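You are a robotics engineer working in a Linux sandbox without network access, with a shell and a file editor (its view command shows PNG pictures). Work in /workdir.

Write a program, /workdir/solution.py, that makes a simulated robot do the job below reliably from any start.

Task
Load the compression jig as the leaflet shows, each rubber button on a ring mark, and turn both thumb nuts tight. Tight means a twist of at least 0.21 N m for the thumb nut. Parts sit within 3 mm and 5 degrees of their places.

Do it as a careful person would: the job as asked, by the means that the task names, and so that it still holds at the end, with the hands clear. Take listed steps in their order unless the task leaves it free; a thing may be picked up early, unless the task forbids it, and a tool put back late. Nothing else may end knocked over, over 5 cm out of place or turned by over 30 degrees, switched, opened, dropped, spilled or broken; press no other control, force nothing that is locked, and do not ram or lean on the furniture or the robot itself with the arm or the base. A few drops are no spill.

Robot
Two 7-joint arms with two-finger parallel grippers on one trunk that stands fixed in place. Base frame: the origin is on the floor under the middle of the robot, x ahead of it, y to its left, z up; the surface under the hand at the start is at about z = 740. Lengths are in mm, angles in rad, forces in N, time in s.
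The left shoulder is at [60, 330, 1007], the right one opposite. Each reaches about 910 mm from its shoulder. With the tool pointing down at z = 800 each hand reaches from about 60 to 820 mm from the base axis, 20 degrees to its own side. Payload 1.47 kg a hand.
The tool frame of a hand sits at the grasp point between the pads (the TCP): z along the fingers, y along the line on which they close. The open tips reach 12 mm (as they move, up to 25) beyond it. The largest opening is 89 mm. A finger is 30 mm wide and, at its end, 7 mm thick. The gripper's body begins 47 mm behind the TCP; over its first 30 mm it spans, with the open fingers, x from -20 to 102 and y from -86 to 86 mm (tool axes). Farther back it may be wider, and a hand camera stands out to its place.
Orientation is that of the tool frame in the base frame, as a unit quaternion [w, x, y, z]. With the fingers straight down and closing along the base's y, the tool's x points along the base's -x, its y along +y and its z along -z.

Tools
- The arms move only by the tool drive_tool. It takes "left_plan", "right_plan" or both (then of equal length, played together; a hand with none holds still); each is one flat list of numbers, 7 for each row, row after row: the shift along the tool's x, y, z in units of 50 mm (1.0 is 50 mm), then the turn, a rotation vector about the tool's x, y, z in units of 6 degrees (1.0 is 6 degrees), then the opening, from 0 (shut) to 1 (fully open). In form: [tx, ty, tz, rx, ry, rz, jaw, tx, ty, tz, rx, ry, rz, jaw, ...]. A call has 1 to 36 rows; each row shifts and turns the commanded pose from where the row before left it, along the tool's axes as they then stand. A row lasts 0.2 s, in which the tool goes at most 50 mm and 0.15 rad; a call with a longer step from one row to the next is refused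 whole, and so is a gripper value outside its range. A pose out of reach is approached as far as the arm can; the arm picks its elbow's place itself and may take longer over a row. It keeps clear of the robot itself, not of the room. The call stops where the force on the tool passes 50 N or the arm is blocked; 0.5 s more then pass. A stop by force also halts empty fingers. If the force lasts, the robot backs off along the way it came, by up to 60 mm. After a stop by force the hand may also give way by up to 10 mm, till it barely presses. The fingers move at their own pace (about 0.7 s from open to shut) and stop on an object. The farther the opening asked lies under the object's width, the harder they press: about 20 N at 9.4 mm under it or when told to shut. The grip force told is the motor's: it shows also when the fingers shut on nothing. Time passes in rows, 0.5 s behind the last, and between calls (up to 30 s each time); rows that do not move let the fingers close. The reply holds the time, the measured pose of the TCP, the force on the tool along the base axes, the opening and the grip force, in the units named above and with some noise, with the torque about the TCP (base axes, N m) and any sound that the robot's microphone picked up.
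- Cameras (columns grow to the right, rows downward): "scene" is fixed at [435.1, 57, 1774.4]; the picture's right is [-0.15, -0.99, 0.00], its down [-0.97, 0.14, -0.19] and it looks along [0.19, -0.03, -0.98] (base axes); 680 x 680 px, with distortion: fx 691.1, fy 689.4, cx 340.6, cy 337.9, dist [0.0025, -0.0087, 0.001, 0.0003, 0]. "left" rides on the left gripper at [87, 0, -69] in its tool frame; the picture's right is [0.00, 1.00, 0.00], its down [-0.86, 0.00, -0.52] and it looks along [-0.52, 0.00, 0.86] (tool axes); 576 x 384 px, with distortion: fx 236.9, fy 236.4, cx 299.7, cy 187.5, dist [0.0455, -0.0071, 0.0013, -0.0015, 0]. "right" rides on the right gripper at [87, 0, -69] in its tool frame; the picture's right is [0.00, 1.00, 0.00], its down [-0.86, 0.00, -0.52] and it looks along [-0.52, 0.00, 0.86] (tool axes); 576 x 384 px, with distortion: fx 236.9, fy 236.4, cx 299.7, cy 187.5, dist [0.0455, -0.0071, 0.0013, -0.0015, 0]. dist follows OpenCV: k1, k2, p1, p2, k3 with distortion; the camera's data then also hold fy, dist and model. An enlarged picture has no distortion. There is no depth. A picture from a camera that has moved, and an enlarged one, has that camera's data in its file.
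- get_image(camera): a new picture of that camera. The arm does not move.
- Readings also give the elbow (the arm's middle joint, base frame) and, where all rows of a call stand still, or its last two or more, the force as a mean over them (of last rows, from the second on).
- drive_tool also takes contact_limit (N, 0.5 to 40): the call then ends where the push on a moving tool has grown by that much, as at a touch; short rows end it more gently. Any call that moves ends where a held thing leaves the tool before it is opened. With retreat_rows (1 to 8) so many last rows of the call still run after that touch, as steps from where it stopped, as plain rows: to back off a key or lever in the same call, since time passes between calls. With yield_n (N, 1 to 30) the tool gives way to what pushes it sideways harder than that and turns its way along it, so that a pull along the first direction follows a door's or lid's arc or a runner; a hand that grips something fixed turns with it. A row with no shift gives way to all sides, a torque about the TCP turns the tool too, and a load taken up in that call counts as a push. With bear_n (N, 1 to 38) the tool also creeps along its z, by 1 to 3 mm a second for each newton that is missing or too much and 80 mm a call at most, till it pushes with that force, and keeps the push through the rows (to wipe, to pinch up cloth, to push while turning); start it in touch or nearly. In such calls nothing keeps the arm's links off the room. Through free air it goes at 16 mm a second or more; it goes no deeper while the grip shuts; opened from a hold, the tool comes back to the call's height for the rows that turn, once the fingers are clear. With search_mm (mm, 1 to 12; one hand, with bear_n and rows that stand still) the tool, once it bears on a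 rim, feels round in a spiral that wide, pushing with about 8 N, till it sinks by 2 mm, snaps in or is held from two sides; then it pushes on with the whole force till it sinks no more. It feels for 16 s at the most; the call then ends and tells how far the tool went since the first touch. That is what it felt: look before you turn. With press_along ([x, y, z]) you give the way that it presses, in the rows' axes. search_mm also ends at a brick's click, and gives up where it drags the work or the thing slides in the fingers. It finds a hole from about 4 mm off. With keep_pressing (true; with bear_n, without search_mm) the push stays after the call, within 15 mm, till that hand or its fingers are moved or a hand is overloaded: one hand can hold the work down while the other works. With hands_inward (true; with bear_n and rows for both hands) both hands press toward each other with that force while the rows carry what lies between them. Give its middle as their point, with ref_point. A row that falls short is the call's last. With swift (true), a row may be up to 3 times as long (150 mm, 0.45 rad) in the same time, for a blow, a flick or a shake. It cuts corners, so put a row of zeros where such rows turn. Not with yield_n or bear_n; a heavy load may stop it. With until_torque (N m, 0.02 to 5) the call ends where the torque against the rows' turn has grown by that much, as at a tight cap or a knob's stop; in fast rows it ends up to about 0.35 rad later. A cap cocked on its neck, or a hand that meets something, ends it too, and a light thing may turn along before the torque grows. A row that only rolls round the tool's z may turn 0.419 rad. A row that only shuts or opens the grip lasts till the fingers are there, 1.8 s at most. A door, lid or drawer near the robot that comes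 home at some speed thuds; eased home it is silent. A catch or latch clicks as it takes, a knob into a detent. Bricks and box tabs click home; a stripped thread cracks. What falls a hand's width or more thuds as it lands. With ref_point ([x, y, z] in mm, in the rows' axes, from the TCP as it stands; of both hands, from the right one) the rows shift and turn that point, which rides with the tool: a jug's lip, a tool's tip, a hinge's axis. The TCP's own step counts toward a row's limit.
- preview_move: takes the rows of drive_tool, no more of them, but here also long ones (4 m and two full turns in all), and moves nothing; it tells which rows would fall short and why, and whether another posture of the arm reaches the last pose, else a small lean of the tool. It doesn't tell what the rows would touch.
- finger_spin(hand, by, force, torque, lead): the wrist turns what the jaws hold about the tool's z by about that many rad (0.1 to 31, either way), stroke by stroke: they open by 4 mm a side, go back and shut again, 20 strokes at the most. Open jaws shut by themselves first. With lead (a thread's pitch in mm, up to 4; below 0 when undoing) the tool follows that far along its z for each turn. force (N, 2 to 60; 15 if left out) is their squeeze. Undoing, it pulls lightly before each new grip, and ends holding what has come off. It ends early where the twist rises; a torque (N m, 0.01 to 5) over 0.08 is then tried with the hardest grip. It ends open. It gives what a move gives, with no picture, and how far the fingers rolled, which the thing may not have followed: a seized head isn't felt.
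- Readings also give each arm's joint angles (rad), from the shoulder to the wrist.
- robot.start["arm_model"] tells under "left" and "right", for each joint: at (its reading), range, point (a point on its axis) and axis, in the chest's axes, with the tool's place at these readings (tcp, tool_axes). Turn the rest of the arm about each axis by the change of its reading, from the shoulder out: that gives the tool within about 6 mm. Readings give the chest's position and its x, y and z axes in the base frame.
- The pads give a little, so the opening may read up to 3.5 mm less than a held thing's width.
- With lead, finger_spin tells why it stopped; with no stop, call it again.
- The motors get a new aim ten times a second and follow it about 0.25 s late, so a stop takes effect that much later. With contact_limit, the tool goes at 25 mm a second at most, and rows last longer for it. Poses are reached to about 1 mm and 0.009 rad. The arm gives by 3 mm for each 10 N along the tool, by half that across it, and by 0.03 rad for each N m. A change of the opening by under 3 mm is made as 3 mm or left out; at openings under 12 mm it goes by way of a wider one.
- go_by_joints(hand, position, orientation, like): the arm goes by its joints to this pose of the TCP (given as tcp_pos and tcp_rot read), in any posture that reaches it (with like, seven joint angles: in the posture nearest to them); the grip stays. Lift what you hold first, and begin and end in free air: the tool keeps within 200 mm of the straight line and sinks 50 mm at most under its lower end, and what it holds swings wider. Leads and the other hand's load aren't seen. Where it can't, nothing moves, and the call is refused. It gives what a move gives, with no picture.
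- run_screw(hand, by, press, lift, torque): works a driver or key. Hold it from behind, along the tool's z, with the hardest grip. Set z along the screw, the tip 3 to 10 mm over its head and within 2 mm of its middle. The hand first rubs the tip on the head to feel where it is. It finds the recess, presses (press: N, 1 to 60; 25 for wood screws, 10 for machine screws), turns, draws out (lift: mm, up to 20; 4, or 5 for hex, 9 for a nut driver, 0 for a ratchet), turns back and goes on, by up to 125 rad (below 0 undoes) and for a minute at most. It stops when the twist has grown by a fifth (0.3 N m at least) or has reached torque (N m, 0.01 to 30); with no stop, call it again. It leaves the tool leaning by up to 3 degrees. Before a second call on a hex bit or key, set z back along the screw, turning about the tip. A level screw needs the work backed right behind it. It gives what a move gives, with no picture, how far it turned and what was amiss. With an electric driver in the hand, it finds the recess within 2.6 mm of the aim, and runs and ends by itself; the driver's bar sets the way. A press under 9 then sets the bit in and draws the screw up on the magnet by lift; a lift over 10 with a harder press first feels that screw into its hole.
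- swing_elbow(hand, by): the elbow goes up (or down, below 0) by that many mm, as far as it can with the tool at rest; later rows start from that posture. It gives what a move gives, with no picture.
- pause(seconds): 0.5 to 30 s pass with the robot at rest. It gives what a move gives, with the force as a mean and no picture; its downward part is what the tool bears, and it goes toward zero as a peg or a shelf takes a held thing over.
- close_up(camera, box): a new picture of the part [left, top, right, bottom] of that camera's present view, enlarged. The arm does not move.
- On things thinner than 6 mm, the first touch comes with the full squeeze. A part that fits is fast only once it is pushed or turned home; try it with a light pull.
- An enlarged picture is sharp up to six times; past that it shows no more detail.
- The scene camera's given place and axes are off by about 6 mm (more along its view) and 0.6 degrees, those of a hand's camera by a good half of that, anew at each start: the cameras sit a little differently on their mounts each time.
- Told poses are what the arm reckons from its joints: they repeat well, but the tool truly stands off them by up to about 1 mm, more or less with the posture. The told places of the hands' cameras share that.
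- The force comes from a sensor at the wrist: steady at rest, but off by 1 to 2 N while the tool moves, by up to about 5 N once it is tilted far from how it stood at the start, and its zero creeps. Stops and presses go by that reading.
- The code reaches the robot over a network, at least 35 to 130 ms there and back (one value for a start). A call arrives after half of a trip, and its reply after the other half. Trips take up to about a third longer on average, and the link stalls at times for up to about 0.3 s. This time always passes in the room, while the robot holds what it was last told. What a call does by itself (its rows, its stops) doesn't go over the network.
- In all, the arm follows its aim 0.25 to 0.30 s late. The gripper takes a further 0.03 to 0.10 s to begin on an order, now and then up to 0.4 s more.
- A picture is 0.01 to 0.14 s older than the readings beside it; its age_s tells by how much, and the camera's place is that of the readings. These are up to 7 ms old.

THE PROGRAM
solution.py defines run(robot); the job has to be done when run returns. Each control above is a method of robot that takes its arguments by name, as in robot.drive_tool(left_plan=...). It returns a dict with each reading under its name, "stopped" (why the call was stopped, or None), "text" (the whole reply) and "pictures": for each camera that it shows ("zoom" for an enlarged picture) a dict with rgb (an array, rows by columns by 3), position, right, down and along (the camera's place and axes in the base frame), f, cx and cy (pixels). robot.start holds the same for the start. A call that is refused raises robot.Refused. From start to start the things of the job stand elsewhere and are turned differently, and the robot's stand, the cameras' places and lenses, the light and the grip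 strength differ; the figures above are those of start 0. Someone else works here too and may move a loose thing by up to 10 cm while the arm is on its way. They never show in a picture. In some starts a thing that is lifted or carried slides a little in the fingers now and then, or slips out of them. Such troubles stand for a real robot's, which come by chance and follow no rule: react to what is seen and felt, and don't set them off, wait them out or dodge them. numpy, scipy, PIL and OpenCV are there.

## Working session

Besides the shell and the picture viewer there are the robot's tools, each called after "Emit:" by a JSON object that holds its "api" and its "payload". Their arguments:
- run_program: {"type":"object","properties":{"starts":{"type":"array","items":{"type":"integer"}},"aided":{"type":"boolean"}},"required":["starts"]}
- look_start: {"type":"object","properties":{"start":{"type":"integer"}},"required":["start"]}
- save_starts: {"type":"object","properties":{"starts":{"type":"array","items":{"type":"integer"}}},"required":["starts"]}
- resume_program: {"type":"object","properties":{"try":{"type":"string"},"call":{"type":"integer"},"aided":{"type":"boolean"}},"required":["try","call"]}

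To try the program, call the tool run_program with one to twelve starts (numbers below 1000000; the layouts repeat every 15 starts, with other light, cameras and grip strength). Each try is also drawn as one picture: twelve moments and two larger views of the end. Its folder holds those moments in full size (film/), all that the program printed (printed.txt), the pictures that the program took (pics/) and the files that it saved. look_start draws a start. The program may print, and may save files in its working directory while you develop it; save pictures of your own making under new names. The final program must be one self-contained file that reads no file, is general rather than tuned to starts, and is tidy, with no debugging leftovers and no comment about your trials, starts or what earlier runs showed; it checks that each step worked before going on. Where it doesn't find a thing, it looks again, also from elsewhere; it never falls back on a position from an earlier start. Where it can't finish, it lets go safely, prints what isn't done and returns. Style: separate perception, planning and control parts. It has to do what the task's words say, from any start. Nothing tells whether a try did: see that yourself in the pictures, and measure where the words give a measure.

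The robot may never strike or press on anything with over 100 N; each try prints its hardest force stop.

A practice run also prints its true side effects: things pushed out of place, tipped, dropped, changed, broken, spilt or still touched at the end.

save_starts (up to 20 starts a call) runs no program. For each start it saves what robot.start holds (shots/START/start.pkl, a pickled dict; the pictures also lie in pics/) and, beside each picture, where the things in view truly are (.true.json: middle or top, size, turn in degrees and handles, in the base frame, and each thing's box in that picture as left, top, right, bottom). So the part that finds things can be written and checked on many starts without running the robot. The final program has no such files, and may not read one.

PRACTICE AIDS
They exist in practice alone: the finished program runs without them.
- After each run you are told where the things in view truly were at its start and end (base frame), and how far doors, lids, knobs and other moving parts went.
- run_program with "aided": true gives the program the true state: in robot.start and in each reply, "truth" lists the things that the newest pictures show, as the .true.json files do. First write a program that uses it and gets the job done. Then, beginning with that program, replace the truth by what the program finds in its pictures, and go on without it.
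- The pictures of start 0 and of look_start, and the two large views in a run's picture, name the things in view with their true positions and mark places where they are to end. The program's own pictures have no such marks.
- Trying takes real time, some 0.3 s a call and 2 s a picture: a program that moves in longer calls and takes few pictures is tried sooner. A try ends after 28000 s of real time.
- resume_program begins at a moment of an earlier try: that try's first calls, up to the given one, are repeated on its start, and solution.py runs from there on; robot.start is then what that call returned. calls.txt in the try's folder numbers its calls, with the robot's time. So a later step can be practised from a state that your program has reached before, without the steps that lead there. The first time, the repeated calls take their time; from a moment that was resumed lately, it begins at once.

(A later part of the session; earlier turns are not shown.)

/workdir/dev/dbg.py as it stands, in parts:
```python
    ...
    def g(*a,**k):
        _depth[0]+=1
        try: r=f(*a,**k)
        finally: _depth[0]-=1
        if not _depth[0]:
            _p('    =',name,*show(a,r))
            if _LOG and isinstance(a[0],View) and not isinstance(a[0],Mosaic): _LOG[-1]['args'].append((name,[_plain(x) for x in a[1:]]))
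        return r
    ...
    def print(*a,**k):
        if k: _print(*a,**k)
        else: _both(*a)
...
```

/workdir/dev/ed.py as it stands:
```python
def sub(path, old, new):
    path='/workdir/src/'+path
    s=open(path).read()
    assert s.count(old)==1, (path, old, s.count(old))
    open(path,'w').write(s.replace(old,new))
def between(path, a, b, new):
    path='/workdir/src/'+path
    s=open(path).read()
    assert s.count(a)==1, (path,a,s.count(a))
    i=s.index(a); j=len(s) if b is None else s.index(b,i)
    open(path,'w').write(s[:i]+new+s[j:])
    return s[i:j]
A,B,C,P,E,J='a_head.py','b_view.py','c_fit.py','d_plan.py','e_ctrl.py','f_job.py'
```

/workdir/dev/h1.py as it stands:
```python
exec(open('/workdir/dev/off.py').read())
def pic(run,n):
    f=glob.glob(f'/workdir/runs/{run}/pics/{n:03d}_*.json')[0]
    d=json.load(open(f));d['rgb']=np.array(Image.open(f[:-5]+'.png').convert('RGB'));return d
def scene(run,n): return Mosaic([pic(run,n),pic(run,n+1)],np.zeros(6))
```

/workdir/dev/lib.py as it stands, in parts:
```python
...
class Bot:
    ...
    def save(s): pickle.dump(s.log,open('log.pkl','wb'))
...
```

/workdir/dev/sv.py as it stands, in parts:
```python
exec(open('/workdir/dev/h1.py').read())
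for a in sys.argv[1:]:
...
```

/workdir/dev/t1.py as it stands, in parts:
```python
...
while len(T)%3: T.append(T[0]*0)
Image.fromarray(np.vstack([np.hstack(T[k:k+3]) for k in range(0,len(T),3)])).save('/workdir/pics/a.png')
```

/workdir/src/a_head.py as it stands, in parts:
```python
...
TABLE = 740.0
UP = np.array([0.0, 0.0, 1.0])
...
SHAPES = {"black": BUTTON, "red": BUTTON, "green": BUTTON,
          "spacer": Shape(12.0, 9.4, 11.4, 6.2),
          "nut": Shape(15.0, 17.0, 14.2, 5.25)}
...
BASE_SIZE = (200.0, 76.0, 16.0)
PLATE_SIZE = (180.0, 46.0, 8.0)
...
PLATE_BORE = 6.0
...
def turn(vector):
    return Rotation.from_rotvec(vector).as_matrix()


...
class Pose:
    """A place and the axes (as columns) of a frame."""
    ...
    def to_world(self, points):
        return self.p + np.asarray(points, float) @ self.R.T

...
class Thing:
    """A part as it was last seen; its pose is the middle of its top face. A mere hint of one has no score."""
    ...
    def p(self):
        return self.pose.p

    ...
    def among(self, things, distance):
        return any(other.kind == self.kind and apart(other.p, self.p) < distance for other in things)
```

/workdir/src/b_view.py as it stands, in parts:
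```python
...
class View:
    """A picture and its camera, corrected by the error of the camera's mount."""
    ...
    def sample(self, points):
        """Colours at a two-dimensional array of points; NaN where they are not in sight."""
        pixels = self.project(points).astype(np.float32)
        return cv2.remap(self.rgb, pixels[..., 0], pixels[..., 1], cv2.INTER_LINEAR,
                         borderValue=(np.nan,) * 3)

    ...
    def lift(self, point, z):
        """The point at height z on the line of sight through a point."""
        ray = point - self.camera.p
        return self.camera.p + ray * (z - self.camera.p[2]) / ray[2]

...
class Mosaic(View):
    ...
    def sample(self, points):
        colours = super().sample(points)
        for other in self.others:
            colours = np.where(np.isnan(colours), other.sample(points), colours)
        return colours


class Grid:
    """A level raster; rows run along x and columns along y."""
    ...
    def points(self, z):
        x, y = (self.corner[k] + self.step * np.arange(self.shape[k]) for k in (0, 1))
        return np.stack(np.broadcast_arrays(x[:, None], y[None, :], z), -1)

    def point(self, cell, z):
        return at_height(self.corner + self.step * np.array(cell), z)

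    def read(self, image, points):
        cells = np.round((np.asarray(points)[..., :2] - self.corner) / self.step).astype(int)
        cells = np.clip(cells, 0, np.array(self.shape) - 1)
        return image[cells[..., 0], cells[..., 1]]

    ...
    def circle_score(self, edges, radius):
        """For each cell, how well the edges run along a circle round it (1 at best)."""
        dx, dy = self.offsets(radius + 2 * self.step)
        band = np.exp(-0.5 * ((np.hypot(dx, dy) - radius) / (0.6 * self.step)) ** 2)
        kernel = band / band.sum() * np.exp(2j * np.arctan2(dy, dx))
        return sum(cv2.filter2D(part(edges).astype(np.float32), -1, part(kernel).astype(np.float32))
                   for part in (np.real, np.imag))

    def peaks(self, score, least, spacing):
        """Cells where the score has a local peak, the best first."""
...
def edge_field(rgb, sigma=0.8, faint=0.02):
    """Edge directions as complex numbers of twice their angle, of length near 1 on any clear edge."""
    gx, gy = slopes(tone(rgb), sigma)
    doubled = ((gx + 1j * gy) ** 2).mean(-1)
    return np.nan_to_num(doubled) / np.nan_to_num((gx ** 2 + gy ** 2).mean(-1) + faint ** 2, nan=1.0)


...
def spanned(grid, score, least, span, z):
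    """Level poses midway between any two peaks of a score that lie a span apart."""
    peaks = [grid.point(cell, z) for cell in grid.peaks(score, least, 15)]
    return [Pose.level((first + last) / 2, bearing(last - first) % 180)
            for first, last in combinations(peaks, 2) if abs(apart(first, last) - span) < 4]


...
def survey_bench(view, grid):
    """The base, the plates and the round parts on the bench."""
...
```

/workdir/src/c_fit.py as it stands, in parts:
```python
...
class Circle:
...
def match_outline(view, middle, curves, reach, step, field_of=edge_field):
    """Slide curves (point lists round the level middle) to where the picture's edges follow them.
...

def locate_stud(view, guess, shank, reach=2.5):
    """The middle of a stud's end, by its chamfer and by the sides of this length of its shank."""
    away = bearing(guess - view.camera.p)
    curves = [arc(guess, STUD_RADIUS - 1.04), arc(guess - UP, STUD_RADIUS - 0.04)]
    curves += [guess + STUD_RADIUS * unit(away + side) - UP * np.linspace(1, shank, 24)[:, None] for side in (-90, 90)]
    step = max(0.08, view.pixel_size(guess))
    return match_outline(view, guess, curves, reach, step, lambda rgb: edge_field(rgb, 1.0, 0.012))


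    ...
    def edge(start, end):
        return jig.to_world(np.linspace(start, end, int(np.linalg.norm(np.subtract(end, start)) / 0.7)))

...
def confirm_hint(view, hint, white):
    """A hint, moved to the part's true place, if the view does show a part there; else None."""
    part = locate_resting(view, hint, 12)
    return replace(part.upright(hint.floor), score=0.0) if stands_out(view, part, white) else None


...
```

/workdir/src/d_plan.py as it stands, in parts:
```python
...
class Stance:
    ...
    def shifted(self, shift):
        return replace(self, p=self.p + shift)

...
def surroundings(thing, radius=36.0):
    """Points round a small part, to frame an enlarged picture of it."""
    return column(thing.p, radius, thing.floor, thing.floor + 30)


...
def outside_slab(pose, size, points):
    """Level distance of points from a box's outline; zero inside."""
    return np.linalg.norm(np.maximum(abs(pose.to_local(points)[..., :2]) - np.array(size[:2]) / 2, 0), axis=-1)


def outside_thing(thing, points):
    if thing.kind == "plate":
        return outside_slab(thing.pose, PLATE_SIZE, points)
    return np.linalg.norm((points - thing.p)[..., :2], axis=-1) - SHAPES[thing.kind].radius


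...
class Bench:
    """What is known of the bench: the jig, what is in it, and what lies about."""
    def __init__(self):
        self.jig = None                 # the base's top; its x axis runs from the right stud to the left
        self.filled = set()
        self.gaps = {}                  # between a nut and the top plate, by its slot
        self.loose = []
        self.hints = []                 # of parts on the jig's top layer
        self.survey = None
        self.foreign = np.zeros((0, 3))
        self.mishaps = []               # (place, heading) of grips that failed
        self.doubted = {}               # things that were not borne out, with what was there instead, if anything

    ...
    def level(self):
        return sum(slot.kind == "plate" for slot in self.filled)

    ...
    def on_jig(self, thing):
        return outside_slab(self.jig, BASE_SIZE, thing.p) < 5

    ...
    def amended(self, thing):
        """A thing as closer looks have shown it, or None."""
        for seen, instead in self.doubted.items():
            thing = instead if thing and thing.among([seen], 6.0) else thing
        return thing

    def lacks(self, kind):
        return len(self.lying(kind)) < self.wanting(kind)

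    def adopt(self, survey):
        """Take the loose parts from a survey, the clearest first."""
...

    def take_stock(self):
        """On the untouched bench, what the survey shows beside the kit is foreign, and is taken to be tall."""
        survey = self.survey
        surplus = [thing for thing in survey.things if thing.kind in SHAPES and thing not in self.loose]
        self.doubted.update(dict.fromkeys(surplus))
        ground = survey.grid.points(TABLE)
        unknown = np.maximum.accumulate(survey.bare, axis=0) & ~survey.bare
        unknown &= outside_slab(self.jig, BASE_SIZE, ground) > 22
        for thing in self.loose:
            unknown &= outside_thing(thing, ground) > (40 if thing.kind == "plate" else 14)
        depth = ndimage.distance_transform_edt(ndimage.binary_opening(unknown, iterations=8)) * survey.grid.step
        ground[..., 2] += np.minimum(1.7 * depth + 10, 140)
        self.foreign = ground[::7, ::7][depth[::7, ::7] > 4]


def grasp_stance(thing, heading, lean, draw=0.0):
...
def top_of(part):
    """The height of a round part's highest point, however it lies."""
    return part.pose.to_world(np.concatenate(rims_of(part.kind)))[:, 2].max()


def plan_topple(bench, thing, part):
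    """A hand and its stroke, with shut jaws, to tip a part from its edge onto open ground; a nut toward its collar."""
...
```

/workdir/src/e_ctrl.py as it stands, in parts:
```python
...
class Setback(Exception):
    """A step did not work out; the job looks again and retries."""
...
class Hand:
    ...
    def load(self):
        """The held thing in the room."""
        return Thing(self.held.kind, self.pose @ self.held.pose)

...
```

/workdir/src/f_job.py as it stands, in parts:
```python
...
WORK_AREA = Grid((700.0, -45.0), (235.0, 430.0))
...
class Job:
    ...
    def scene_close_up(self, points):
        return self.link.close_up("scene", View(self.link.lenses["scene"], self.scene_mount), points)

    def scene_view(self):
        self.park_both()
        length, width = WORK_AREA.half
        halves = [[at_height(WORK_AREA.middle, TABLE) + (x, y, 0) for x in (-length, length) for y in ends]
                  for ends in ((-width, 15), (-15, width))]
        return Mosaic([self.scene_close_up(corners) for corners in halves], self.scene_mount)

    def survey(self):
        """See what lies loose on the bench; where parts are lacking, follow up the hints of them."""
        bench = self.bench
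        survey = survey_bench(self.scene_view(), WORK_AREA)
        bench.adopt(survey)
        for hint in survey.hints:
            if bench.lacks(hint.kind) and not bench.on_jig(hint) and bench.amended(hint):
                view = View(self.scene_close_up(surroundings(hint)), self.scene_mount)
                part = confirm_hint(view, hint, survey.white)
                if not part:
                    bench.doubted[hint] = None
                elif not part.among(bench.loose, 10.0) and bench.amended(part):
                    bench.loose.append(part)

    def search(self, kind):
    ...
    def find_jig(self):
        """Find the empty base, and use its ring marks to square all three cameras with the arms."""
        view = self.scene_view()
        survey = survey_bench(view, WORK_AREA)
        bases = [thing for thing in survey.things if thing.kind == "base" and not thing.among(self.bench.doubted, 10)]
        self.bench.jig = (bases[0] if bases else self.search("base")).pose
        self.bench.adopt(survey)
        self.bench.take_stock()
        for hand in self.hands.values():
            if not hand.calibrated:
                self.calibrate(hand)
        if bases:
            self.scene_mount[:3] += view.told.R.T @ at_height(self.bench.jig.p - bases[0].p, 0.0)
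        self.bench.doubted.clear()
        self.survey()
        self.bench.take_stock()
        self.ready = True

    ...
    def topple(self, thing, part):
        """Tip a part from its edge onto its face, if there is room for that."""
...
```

```bash
cd /workdir; cat > /tmp/q.py <<'EOF'
exec(open('/workdir/dev/h1.py').read())
v=scene('035_start4043',553);g=Grid((590,30),130);z=759
rgb=v.sample(g.points(z));e=edge_field(rgb);h=g.circle_score(e,PLATE_BORE)
print([(g.point(c,z)[:2],round(float(h[c]),2)) for c in g.peaks(h,0.3,15)])
for pose in spanned(g,h,0.3,144,z):
    sides = [[[(x, side * (PLATE_SIZE[1] / 2 + y), 0) for x in range(-80, 81, 4)] for y in (-2, -1, 0, 1, 2)] for side in (-1, 1)]
    s=-np.real(g.read(e, pose.to_world(sides)) * np.exp(-2j * np.radians(pose.yaw)))
    print(pose.p,pose.yaw,s.max(1).mean(1))
im=np.nan_to_num(rgb).astype(np.uint8)[::-1,::-1]
Image.fromarray(im).resize((520,520)).save('/workdir/pics/a.png')
EOF
python /tmp/q.py
```

```text
[(array([525., -86.]), 0.91), (array([682.,  56.]), 0.5), (array([603., 134.]), 0.44), (array([611., 153.]), 0.43), (array([693., 154.]), 0.38), (array([661., 147.]), 0.38), (array([490.,  34.]), 0.37)]
```

View /workdir/pics/a.png

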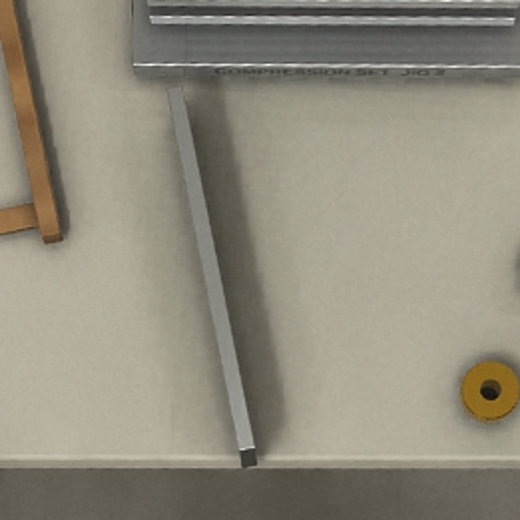

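```bash
cd /workdir; cat > /tmp/p6.py <<'EOF'
exec(open('/workdir/dev/ed.py').read())
sub(C,'def locate_stud(','''def find_standing_plate(view, grid, covered):
    """A plate that stands on its long edge, in one of the patches where the bench is newly covered; or None."""
    length, width, thickness = PLATE_SIZE
    labels, count = ndimage.label(ndimage.binary_opening(covered, iterations=3))
    for label in range(1, count + 1):
        cell, sides, angle = cv2.minAreaRect(np.argwhere(labels == label).astype(np.float32))
        if not 0.6 * length < max(sides) * grid.step < 1.4 * length:
            continue
        tries = []
        for yaw in angle + 90 * (sides[1] > sides[0]) + np.arange(-12.0, 13.0):
            top = Pose.level(view.lift(grid.point(cell, TABLE + width / 2), TABLE + width), yaw)
            edges = [top.to_world([(x, y / 2, 0) for x in np.arange(-length / 2, length / 2)])
                     for y in (-thickness, thickness)]
            tries.append((*match_outline(view, top.p, edges, 40, 1.0), top.R))
        middle, score, axes = max(tries, key=lambda entry: entry[1])
        if score > 0.65:
            on_edge = Pose(middle - UP * width / 2, axes @ turn([np.pi / 2, 0, 0]))
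            return Thing("plate", on_edge.shifted(on_edge.R[:, 2] * thickness / 2), score)
    return None


def locate_stud(''')
sub(P,'''        self.foreign = np.zeros((0, 3))
''','''        self.foreign = np.zeros((0, 3))
        self.ground = False             # the survey's cells where the bench is bare, but for round parts
''')
sub(P,'''        self.foreign = ground[::7, ::7][depth[::7, ::7] > 4]
''','''        self.foreign = ground[::7, ::7][depth[::7, ::7] > 4]
        self.ground = survey.bare | self.beside([thing for thing in self.loose if thing.kind in SHAPES], 22.0)
''')
sub(P,'''    def take_stock(self):''','''    def beside(self, things, distance):
        """The survey's cells that lie within a distance of any of the things."""
        ground = self.survey.grid.points(TABLE)
        return np.any([outside_thing(thing, ground) < distance for thing in things], axis=0)

    def newly_covered(self):
        """The survey's cells where the bench was bare at first and something unknown covers it now."""
        off_jig = outside_slab(self.jig, BASE_SIZE, self.survey.grid.points(TABLE)) > 12
        return self.ground & ~self.survey.bare & ~self.beside(self.loose, 14.0) & off_jig

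    def take_stock(self):''')
sub(P,'''    ground = survey.grid.points(TABLE)
    parts = [other for other in bench.loose + [thing] if other.kind != "plate"]
    bare = survey.bare | (np.min([outside_thing(part, ground) for part in parts], axis=0) < 10)
''','''    ground = survey.grid.points(TABLE)
    bare = survey.bare | bench.beside([other for other in bench.loose + [thing] if other.kind in SHAPES], 10.0)
''')
sub(P,'''    """The height of a round part's highest point, however it lies."""
''','''    """The height of the highest point of a round part, however it lies, or of a plate on its edge."""
    if part.kind == "plate":
        return TABLE + PLATE_SIZE[1]
''')
sub(J,'''        survey = survey_bench(self.scene_view(), WORK_AREA)
        bench.adopt(survey)
        for hint in survey.hints:
            if bench.lacks(hint.kind) and not bench.on_jig(hint) and bench.amended(hint):
                view = View(self.scene_close_up(surroundings(hint)), self.scene_mount)
                part = confirm_hint(view, hint, survey.white)
                if not part:
                    bench.doubted[hint] = None
                elif not part.among(bench.loose, 10.0) and bench.amended(part):
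                    bench.loose.append(part)
''','''        view = self.scene_view()
        survey = survey_bench(view, WORK_AREA)
        bench.adopt(survey)
        for hint in survey.hints:
            if bench.lacks(hint.kind) and not bench.on_jig(hint) and bench.amended(hint):
                close = View(self.scene_close_up(surroundings(hint)), self.scene_mount)
                part = confirm_hint(close, hint, survey.white)
                if not part:
                    bench.doubted[hint] = None
                elif not part.among(bench.loose, 10.0) and bench.amended(part):
                    bench.loose.append(part)
        plate = bench.lacks("plate") and find_standing_plate(view, WORK_AREA, bench.newly_covered())
        if plate and self.topple(plate, plate):
            raise Setback("a plate stood on its edge and has been tipped over")
''')
EOF
python /tmp/p6.py; cat > /tmp/q.py <<'EOF'
exec(open('/workdir/dev/h1.py').read())
b=Bench();b.jig=Pose.level([758,-15,756],90);b.adopt(survey_bench(scene('035_start4043',4),WORK_AREA));b.take_stock()
b.jig=Pose.level([720,-1,756],90)
fs=sorted(int(f.split('/')[-1].split('_')[0]) for f in glob.glob('/workdir/runs/035_start4043/pics/*_*.json'))
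ks=[m for m in fs if m+1 in fs and all(json.load(open(glob.glob(f'/workdir/runs/035_start4043/pics/{k:03d}_*.json')[0]))['position'][2]>1400 for k in(m,m+1))]
for k in ks:
    if k>700: break
    v=scene('035_start4043',k);s=survey_bench(v,WORK_AREA);b.adopt(s);t=time.time()
    r=find_standing_plate(v,WORK_AREA,b.newly_covered())
    print(k,'%.1fs'%(time.time()-t),r and (r.middle,r.pose.yaw,r.score),[(t.p[:2].round(),round(t.score,2)) for t in s.things if t.kind=='plate'])
    if r: print(plan_topple(b,r,r)[0],[x.p for x in plan_topple(b,r,r)[1] or []])
EOF
python /tmp/q.py
```

```text
4 0.3s None [(array([785., 224.]), 0.76), (array([628., 192.]), 0.7), (array([707., 208.]), 0.62)]
32 0.3s None [(array([785., 224.]), 0.76), (array([628., 192.]), 0.69), (array([707., 208.]), 0.64)]
54 0.3s None [(array([785., 224.]), 0.76), (array([628., 192.]), 0.69), (array([707., 208.]), 0.64)]
101 0.4s None [(array([785., 224.]), 0.76), (array([628., 192.]), 0.7), (array([707., 208.]), 0.65)]
102 0.3s None [(array([785., 224.]), 0.76), (array([628., 192.]), 0.7), (array([707., 208.]), 0.65)]
178 0.3s None [(array([785., 224.]), 0.76), (array([628., 192.]), 0.69), (array([707., 208.]), 0.64)]
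222 0.3s None [(array([785., 224.]), 0.76), (array([628., 192.]), 0.7), (array([702., 169.]), 0.66)]
243 0.3s None [(array([628., 192.]), 0.7), (array([702., 169.]), 0.66), (array([778., 201.]), 0.63)]
264 0.2s None [(array([628., 192.]), 0.7), (array([702., 169.]), 0.66), (array([778., 201.]), 0.63)]
308 0.2s None [(array([628., 192.]), 0.7), (array([702., 169.]), 0.67)]
326 0.3s None [(array([628., 192.]), 0.7), (array([702., 169.]), 0.66)]
341 0.2s None [(array([628., 192.]), 0.69), (array([702., 169.]), 0.66)]
364 0.2s None [(array([628., 192.]), 0.7), (array([702., 169.]), 0.66)]
553 0.7s (array([571.62,  52.37, 763.  ]), 11.124671936035158, 0.7864184975624084) []
right [array([566.79,  76.9 , 833.72]), array([566.79,  76.9 , 803.72]), array([569.98,  60.72, 803.72]), array([573.16,  44.53, 803.72]), array([573.16,  44.53, 833.72])]
648 0.1s None [(array([579.,  26.]), 0.35)]
677 0.1s None [(array([579.,  26.]), 0.35)]
684 0.1s None [(array([579.,  26.]), 0.35)]
```

```bash
cd /workdir; ls; wc -l src/*.py; cat mk.sh; ls dev; ls runs | tail -20
```

```text
__pycache__
dev
mk.sh
mont.py
pics
runs
shots
solution.py
src
src_025
start0
   179 src/a_head.py
   284 src/b_view.py
   402 src/c_fit.py
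   633 src/d_plan.py
   186 src/e_ctrl.py
   698 src/f_job.py
  2382 total
#!/bin/sh
cd /workdir; cat src/*.py dev/dbg.py "$@" > solution.py; python -m py_compile solution.py && python -m pyflakes solution.py 2>/dev/null | head
dbg.py
drops.py
e1.py
e10.py
e2.py
e3.py
e4.py
e5.py
e6.py
e7.py
e8.py
e9.py
ed.py
endb.py
endp.py
h1.py
lg.sh
lib.py
m1.py
m2.py
m3.py
m4.py
off.py
q1.py
q2.py
q3.py
res.py
rest.py
rs.py
show.py
slides.py
sp.py
sv.py
t1.py
t10.py
t11.py
t2.py
t3.py
t4.py
t5.py
t6.py
t7.py
t8.py
t9.py
thr.py
tr.py
tum.py
ver.py
ver2.py
ver3.py
ver4.py
ver5.py
ver6.py
vis0.py
x1.py
x2.py
x3.py
x4.py
x5.py
x6.py
x_state.py
027_start4029
028_start4029
029_start4022
029_start4034
030_start4011
030_start4022
030_start4024
030_start4029
030_start4031
030_start4034
031_start4024
032_start4029
033_start4034
034_start4011
035_start4040
035_start4041
035_start4042
035_start4043
035_start4044
035_start4045
```

```bash
cd /workdir; cat src/a_head.py src/b_view.py
```

```text
"""Load the compression jig as its leaflet shows and tighten both thumb nuts.

The file has four parts: perception (pictures to poses), planning (poses to
postures and paths), control (postures to robot calls) and the job itself.
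Lengths are in mm and forces in N; headings and leans are in degrees.
"""
from contextlib import suppress
from copy import copy
from dataclasses import dataclass, field, replace
from itertools import combinations, product

import cv2
import numpy as np
from scipy import ndimage
from scipy.optimize import least_squares
from scipy.spatial.transform import Rotation

# ---------------------------------------------------------------------------
# The kit and the robot
# ---------------------------------------------------------------------------

LAYERS = ("black", "red", "green")      # the leaflet's order, from the base up
TABLE = 740.0
UP = np.array([0.0, 0.0, 1.0])


@dataclass(frozen=True)
class Shape:
    """Size of a round part; face and bore are the radii of its flat top."""
    radius: float
    height: float
    face: float
    bore: float = 0.0


BUTTON = Shape(14.5, 12.5, 14.3)
SHAPES = {"black": BUTTON, "red": BUTTON, "green": BUTTON,
          "spacer": Shape(12.0, 9.4, 11.4, 6.2),
          "nut": Shape(15.0, 17.0, 14.2, 5.25)}
KNURL, COLLAR_RADIUS = 10.5, 8.9         # the height of a nut's knurl; under it is the collar
KIT = {"black": 3, "red": 3, "green": 3, "spacer": 6, "nut": 2, "plate": 3}

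BASE_SIZE = (200.0, 76.0, 16.0)
PLATE_SIZE = (180.0, 46.0, 8.0)
LAYER_HEIGHT = BUTTON.height + PLATE_SIZE[2]
RACK_HEIGHT = 14.0
MARK_RADIUS = 16.2
MARKS = (-38.0, 0.0, 38.0)              # along the base or a plate
STUDS = (-72.0, 72.0)
STUD_RADIUS = 5.0
STUD_LENGTH = 73.5                      # above the base's top
PLATE_BORE = 6.0
SLIDE = 8.0                             # how far a part may slide down in the jaws unnoticed


def height_of(kind):
    return PLATE_SIZE[2] if kind == "plate" else SHAPES[kind].height


def width_of(kind):
    return PLATE_SIZE[1] if kind == "plate" else 2 * SHAPES[kind].radius


def drums_of(kind):
    """A round part as cylinders: each one's radius, and how deep its two ends lie under the top."""
    shape = SHAPES[kind]
    if kind == "nut":
        return [(shape.radius, 0.0, KNURL), (COLLAR_RADIUS, KNURL, shape.height)]
    return [(shape.radius, 0.0, shape.height)]


def tip_length(opening):
    """How far the fingers reach beyond the TCP; they swing on links."""
    return 25.1 - 56.0 + np.sqrt(56.0 ** 2 - ((opening - 17.0) / 2) ** 2)


def unit(degrees):
    """Level unit vector with this bearing."""
    angle = np.radians(degrees)
    return np.array([np.cos(angle), np.sin(angle), 0.0])


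def bearing(vector):
    return float(np.degrees(np.arctan2(vector[1], vector[0])))


def wrap(degrees, period=360.0):
    return (degrees + period / 2) % period - period / 2


def apart(a, b):
    """Level distance between two points."""
    return float(np.hypot(a[0] - b[0], a[1] - b[1]))


def at_height(point, z):
    return np.array([point[0], point[1], z], float)


def turn(vector):
    return Rotation.from_rotvec(vector).as_matrix()


def turn_vector(matrix):
    return Rotation.from_matrix(matrix).as_rotvec()


@dataclass(frozen=True, eq=False)
class Pose:
    """A place and the axes (as columns) of a frame."""
    p: np.ndarray
    R: np.ndarray = field(default_factory=lambda: np.eye(3))

    @staticmethod
    def level(point, yaw=0.0):
        return Pose(np.array(point, float), turn(UP * np.radians(yaw)))

    @property
    def yaw(self):
        return bearing(self.R[:, 0])

    @property
    def tilt(self):
        return float(np.degrees(np.arccos(np.clip(self.R[2, 2], -1, 1))))

    def __matmul__(self, other):
        return Pose(self.p + self.R @ other.p, self.R @ other.R)

    def inverse(self):
        return Pose(-self.R.T @ self.p, self.R.T)

    def shifted(self, shift):
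        return Pose(self.p + shift, self.R)

    def turned(self, degrees):
        return Pose(self.p, turn(UP * np.radians(degrees)) @ self.R)

    def to_world(self, points):
        return self.p + np.asarray(points, float) @ self.R.T

    def to_local(self, points):
        return (np.asarray(points, float) - self.p) @ self.R

    def along(self, distance, above=0.0):
        return self.to_world([distance, 0.0, above])


@dataclass(eq=False)
class Thing:
    """A part as it was last seen; its pose is the middle of its top face. A mere hint of one has no score."""
    kind: str
    pose: Pose
    score: float = 1.0
    blank: bool = False                 # a plate with its unmarked side up

    @property
    def p(self):
        return self.pose.p

    @property
    def floor(self):
        return self.p[2] - height_of(self.kind)

    @property
    def middle(self):
        return self.p - self.pose.R[:, 2] * height_of(self.kind) / 2

    @property
    def on_edge(self):
        return 25 < self.pose.tilt < 155

    def upright(self, floor):
        """The part as it would stand on a floor, where it is now."""
        return Thing(self.kind, Pose(at_height(self.middle, floor + height_of(self.kind))), self.score)

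    def among(self, things, distance):
        return any(other.kind == self.kind and apart(other.p, self.p) < distance for other in things)


# ---------------------------------------------------------------------------
# Perception
# ---------------------------------------------------------------------------

class View:
    """A picture and its camera, corrected by the error of the camera's mount."""

    def __init__(self, picture, mount=np.zeros(6)):
        self.rgb = picture["rgb"].astype(np.float32)
        left, _, right = np.linalg.svd(np.array([picture[k] for k in ("right", "down", "along")], float).T)
        self.told = Pose(np.array(picture["position"], float), left @ right)
        self.focal = np.array([picture["f"], picture.get("fy", picture["f"])], float)
        self.centre = np.array([picture["cx"], picture["cy"]], float) - 0.5
        self.dist = np.array(picture.get("dist", np.zeros(5)), float)
        self.mount = mount
        self.stand_at(self.told)

    def stand_at(self, told):
        self.told, self.camera = told, told @ Pose(self.mount[:3], turn(self.mount[3:]))
        return self

    def project(self, points):
        local = self.camera.to_local(points)
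        depth = np.maximum(local[..., 2], 1e-3)
        x, y = np.clip(local[..., 0] / depth, -2, 2), np.clip(local[..., 1] / depth, -2, 2)
        k1, k2, p1, p2, k3 = self.dist
        r2 = x * x + y * y
        gain = 1 + r2 * (k1 + r2 * (k2 + r2 * k3))
        bent = (x * gain + 2 * p1 * x * y + p2 * (r2 + 2 * x * x),
                y * gain + 2 * p2 * x * y + p1 * (r2 + 2 * y * y))
        return np.stack(bent, -1) * self.focal + self.centre

    def sample(self, points):
        """Colours at a two-dimensional array of points; NaN where they are not in sight."""
        pixels = self.project(points).astype(np.float32)
        return cv2.remap(self.rgb, pixels[..., 0], pixels[..., 1], cv2.INTER_LINEAR,
                         borderValue=(np.nan,) * 3)

    def hide(self, solids):
        """Blank what these convex solids, given by their corners, cover."""
        mask = np.zeros(self.rgb.shape[:2], np.uint8)
        for corners in solids:
            cv2.fillConvexPoly(mask, cv2.convexHull(np.round(self.project(corners)).astype(np.int32)), 1)
        self.rgb[mask > 0] = np.nan

    def lift(self, point, z):
        """The point at height z on the line of sight through a point."""
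        ray = point - self.camera.p
        return self.camera.p + ray * (z - self.camera.p[2]) / ray[2]

    def pixel_size(self, point):
        return float(self.camera.to_local(point)[2] / self.focal[0])


class Mosaic(View):
    """Several enlarged pictures from one place, read as one."""

    def __init__(self, pictures, mount):
        super().__init__(pictures[0], mount)
        self.others = [View(picture, mount) for picture in pictures[1:]]

    def sample(self, points):
        colours = super().sample(points)
        for other in self.others:
            colours = np.where(np.isnan(colours), other.sample(points), colours)
        return colours


class Grid:
    """A level raster; rows run along x and columns along y."""

    def __init__(self, middle, half, step=1.0):
        self.middle, self.half, self.step = middle, half, step
        counts = np.round(np.broadcast_to(half, 2) / step).astype(int)
        self.corner = np.array(middle[:2], float) - counts * step
        self.shape = tuple(2 * counts + 1)

    def points(self, z):
        x, y = (self.corner[k] + self.step * np.arange(self.shape[k]) for k in (0, 1))
        return np.stack(np.broadcast_arrays(x[:, None], y[None, :], z), -1)

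    def point(self, cell, z):
        return at_height(self.corner + self.step * np.array(cell), z)

    def read(self, image, points):
        cells = np.round((np.asarray(points)[..., :2] - self.corner) / self.step).astype(int)
        cells = np.clip(cells, 0, np.array(self.shape) - 1)
        return image[cells[..., 0], cells[..., 1]]

    def offsets(self, radius):
        n = int(np.ceil(radius / self.step))
        return np.mgrid[-n:n + 1, -n:n + 1] * self.step

    def band_mean(self, image, inner, outer):
        """For each cell, the mean of the image over a band round it."""
        distance = np.hypot(*self.offsets(outer))
        kernel = ((distance >= inner) & (distance <= outer)).astype(np.float32)
        return cv2.filter2D(image.astype(np.float32), -1, kernel / kernel.sum())

    def circle_score(self, edges, radius):
        """For each cell, how well the edges run along a circle round it (1 at best)."""
        dx, dy = self.offsets(radius + 2 * self.step)
        band = np.exp(-0.5 * ((np.hypot(dx, dy) - radius) / (0.6 * self.step)) ** 2)
        kernel = band / band.sum() * np.exp(2j * np.arctan2(dy, dx))
        return sum(cv2.filter2D(part(edges).astype(np.float32), -1, part(kernel).astype(np.float32))
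                   for part in (np.real, np.imag))

    def peaks(self, score, least, spacing):
        """Cells where the score has a local peak, the best first."""
        size = 2 * int(spacing / self.step) + 1
        cells = np.argwhere((score >= least) & (score == ndimage.maximum_filter(score, size)))
        kept = []
        for cell in sorted(map(tuple, cells), key=lambda c: -score[c]):
            if all(apart(cell, other) * self.step > spacing for other in kept):
                kept.append(cell)
        return kept


def tone(rgb):
    """Brightness on a scale where a step's size does not depend on the exposure."""
    return np.log(np.maximum(rgb, 0) + 12.0)


def slopes(image, sigma):
    return [ndimage.gaussian_filter(image, (sigma, sigma, 0), order=order, truncate=2.5)
            for order in ((1, 0, 0), (0, 1, 0))]


def edge_field(rgb, sigma=0.8, faint=0.02):
    """Edge directions as complex numbers of twice their angle, of length near 1 on any clear edge."""
    gx, gy = slopes(tone(rgb), sigma)
    doubled = ((gx + 1j * gy) ** 2).mean(-1)
    return np.nan_to_num(doubled) / np.nan_to_num((gx ** 2 + gy ** 2).mean(-1) + faint ** 2, nan=1.0)


def line_field(rgb, sigma=1.0, faint=0.01):
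    """The same for thin dark lines."""
    grey = tone(rgb).mean(-1) - tone(np.nanmedian(rgb))
    xx, xy, yy = (ndimage.gaussian_filter(grey, sigma, order=order, truncate=3)
                  for order in ((2, 0), (1, 1), (0, 2)))
    doubled = np.nan_to_num(xx - yy + 2j * xy)
    return doubled / (abs(doubled) + faint) * (xx + yy > 0)


def bench_colour(view, middle, half=170.0):
    """The prevailing colour of the bench round a place."""
    colours = view.sample(Grid(middle, half, 4.0).points(TABLE)).reshape(-1, 3)
    colours = colours[np.isfinite(colours[:, 0])]
    if len(colours) < 20:
        return np.full(3, 128.0)
    grey = colours.mean(1)
    return np.maximum(np.median(colours[grey >= np.percentile(grey, 40)], axis=0), 1.0)


def colour_masks(rgb, white):
    """Where the colour of each kind of round part shows, given the bench's colour."""
    r, g, b = np.moveaxis(np.nan_to_num(rgb / white, nan=1.0), -1, 0)
    green = (g > 1.3 * r) & (g > 1.08 * b)
    red = (r > 1.75 * g) & (b > 0.55 * g)
    brass = (b < 0.78 * g) & (r > 0.92 * g) & (r < 1.75 * g) & (r - b > 0.11)
    black = (np.maximum(np.maximum(r, g), b) < 0.40) & (np.ptp([r, g, b], axis=0) < 0.11) & ~(green | red)
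    steel = (r + g + b > 0.5) & (r + g + b < 2.0) & (np.ptp([r, g, b], axis=0) < 0.16) & ~(green | red | brass)
    glare = (np.nan_to_num(rgb[..., 0]) > 246) | (r > 1.25) & (b < 0.97 * g)
    return {"black": black, "red": red, "green": green, "nut": brass | glare & ~red, "spacer": steel}


def find_kind(view, grid, kind, floor, white, strictness=1.0):
    """Round parts of one kind that stand at the height floor, the clearest first."""
    shape = SHAPES[kind]
    top = floor + shape.height
    rgb = view.sample(grid.points(top))
    edges = edge_field(rgb)
    rim = np.maximum(grid.circle_score(edges, shape.radius - 0.3), 0)
    if kind == "spacer":
        score, least = np.sqrt(rim * np.maximum(grid.circle_score(edges, shape.bore), 0)), 0.6
    else:
        filled = grid.band_mean(colour_masks(rgb, white)[kind], shape.bore and shape.bore + 3, shape.radius - 1)
        score, least = filled ** 3 * np.sqrt(rim), 0.73
    return [Thing(kind, Pose(grid.point(cell, top)), float(score[cell]))
            for cell in grid.peaks(score, least * strictness, 18)]


def find_round_parts(view, grid, floor, white, strictness=1.0):
    """Buttons, nuts and spacers that stand at the height floor."""
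    found = []
    for kind in sorted(SHAPES, key=lambda kind: kind == "spacer"):
        found += [thing for thing in find_kind(view, grid, kind, floor, white, strictness)
                  if all(apart(thing.p, other.p) > 18 for other in found)]
    return found


def find_hints(view, grid, floor, white, known):
    """Small patches in the colours of the round parts, beside the known ones: perhaps parts that have tumbled."""
    points = grid.points(floor + 14)
    unknown = np.ones(grid.shape, bool)
    for part, z in product(known, (floor, floor + 14)):
        unknown &= np.linalg.norm(points - view.lift(at_height(part.p, z), floor + 14), axis=-1) > 17
    longest = 42 * np.linalg.norm(points - view.camera.p, axis=-1) / (view.camera.p[2] - floor)
    rgb = view.sample(points)
    masks = colour_masks(rgb, white)
    steel = masks.pop("spacer") | masks["black"]
    shades = [("spacer", steel & ((rgb / white).mean(-1) < shade)) for shade in (0.34, 0.42, 0.52, 0.67)]
    hints = []
    for kind, mask in [*masks.items(), *shades]:
        labels = ndimage.label(ndimage.binary_opening(mask & unknown, iterations=int(3 / grid.step)))[0]
        for label, box in enumerate(ndimage.find_objects(labels), 1):
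            cells = np.argwhere(labels[box] == label) + [side.start for side in box]
            hint = Thing(kind, Pose(grid.point(cells.mean(0), floor + height_of(kind))), 0.0)
            if len(cells) * grid.step ** 2 > 110 and np.ptp(cells, axis=0).max() * grid.step < longest[box].max():
                hints += [] if hint.among(hints, 12.0) else [hint]
    return hints


def spanned(grid, score, least, span, z):
    """Level poses midway between any two peaks of a score that lie a span apart."""
    peaks = [grid.point(cell, z) for cell in grid.peaks(score, least, 15)]
    return [Pose.level((first + last) / 2, bearing(last - first) % 180)
            for first, last in combinations(peaks, 2) if abs(apart(first, last) - span) < 4]


def find_bars(view, grid, z):
    """The base and the plates at about the height z: by their rows of ring marks, or else by holes and edges."""
    rgb = view.sample(grid.points(z))
    edges = edge_field(rgb)
    rings, holes = grid.circle_score(line_field(rgb), MARK_RADIUS), grid.circle_score(edges, PLATE_BORE)
    near_holes = ndimage.maximum_filter(holes, 5)
    bars = []
    for pose in spanned(grid, rings, 0.2, 2 * MARKS[2], z):
        score = min(grid.read(rings, pose.along(mark)) for mark in MARKS)
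        bored = min(grid.read(near_holes, pose.along(stud)) for stud in STUDS)
        bars.append(Thing("plate" if bored > 0.45 else "base", pose, float(score)))
    sides = [[[(x, side * (PLATE_SIZE[1] / 2 + y), 0) for x in range(-80, 81, 4)] for y in (-2, -1, 0, 1, 2)]
             for side in (-1, 1)]
    for pose in spanned(grid, holes, 0.45, 2 * STUDS[1], z):
        straight = -np.real(grid.read(edges, pose.to_world(sides)) * np.exp(-2j * np.radians(pose.yaw)))
        bars.append(Thing("plate", pose, 0.4 * float(straight.max(1).mean(1).min())))
    found = []
    for bar in sorted(bars, key=lambda thing: -thing.score):
        if bar.score > 0.2 and all(apart(bar.p, other.p) > 44 for other in found):
            found.append(bar)
    return found


def bare_bench(rgb, white):
    """The bench's free surface: the largest smooth patch of its colour."""
    gx, gy = slopes(tone(rgb), 1.2)
    relative = cv2.blur(np.nan_to_num(rgb), (5, 5)) / white
    grey = relative.mean(-1)
    plain = (np.hypot(gx.mean(-1), gy.mean(-1)) < 0.022) & (np.ptp(relative, axis=-1) < 0.09 * grey)
    labels, count = ndimage.label(ndimage.binary_opening(plain & (grey > 0.6) & (grey < 1.25), iterations=3))
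    sizes = np.bincount(labels.ravel(), minlength=2)[1:]
    return labels == 1 + sizes.argmax()


@dataclass
class Survey:
    """What one look at the bench shows; the things and the hints come with the clearest first."""
    grid: Grid
    white: np.ndarray
    bare: np.ndarray
    things: list
    hints: list


def survey_bench(view, grid):
    """The base, the plates and the round parts on the bench."""
    rgb = view.sample(grid.points(TABLE))
    white = bench_colour(view, grid.middle, grid.half)
    bare = bare_bench(rgb, white)
    open_ground = grid.band_mean(bare, 22, 44)

    def openness(thing):
        return grid.read(open_ground, thing.p)

    parts = [part for part in find_round_parts(view, grid, TABLE, white) if openness(part) > 0.12]
    hints = [hint for hint in find_hints(view, grid, TABLE, white, parts) if openness(hint) > 0.15]
    bars = find_bars(view, grid, TABLE + RACK_HEIGHT + PLATE_SIZE[2] - 3)
    for bar in bars:
        z = TABLE + (BASE_SIZE[2] if bar.kind == "base" else RACK_HEIGHT + PLATE_SIZE[2])
        bar.pose = Pose(view.lift(bar.p, z), bar.pose.R)
    things = sorted(parts + bars, key=lambda thing: thing.score, reverse=True)
    return Survey(grid, white, bare, things, sorted(hints, key=openness, reverse=True))
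```

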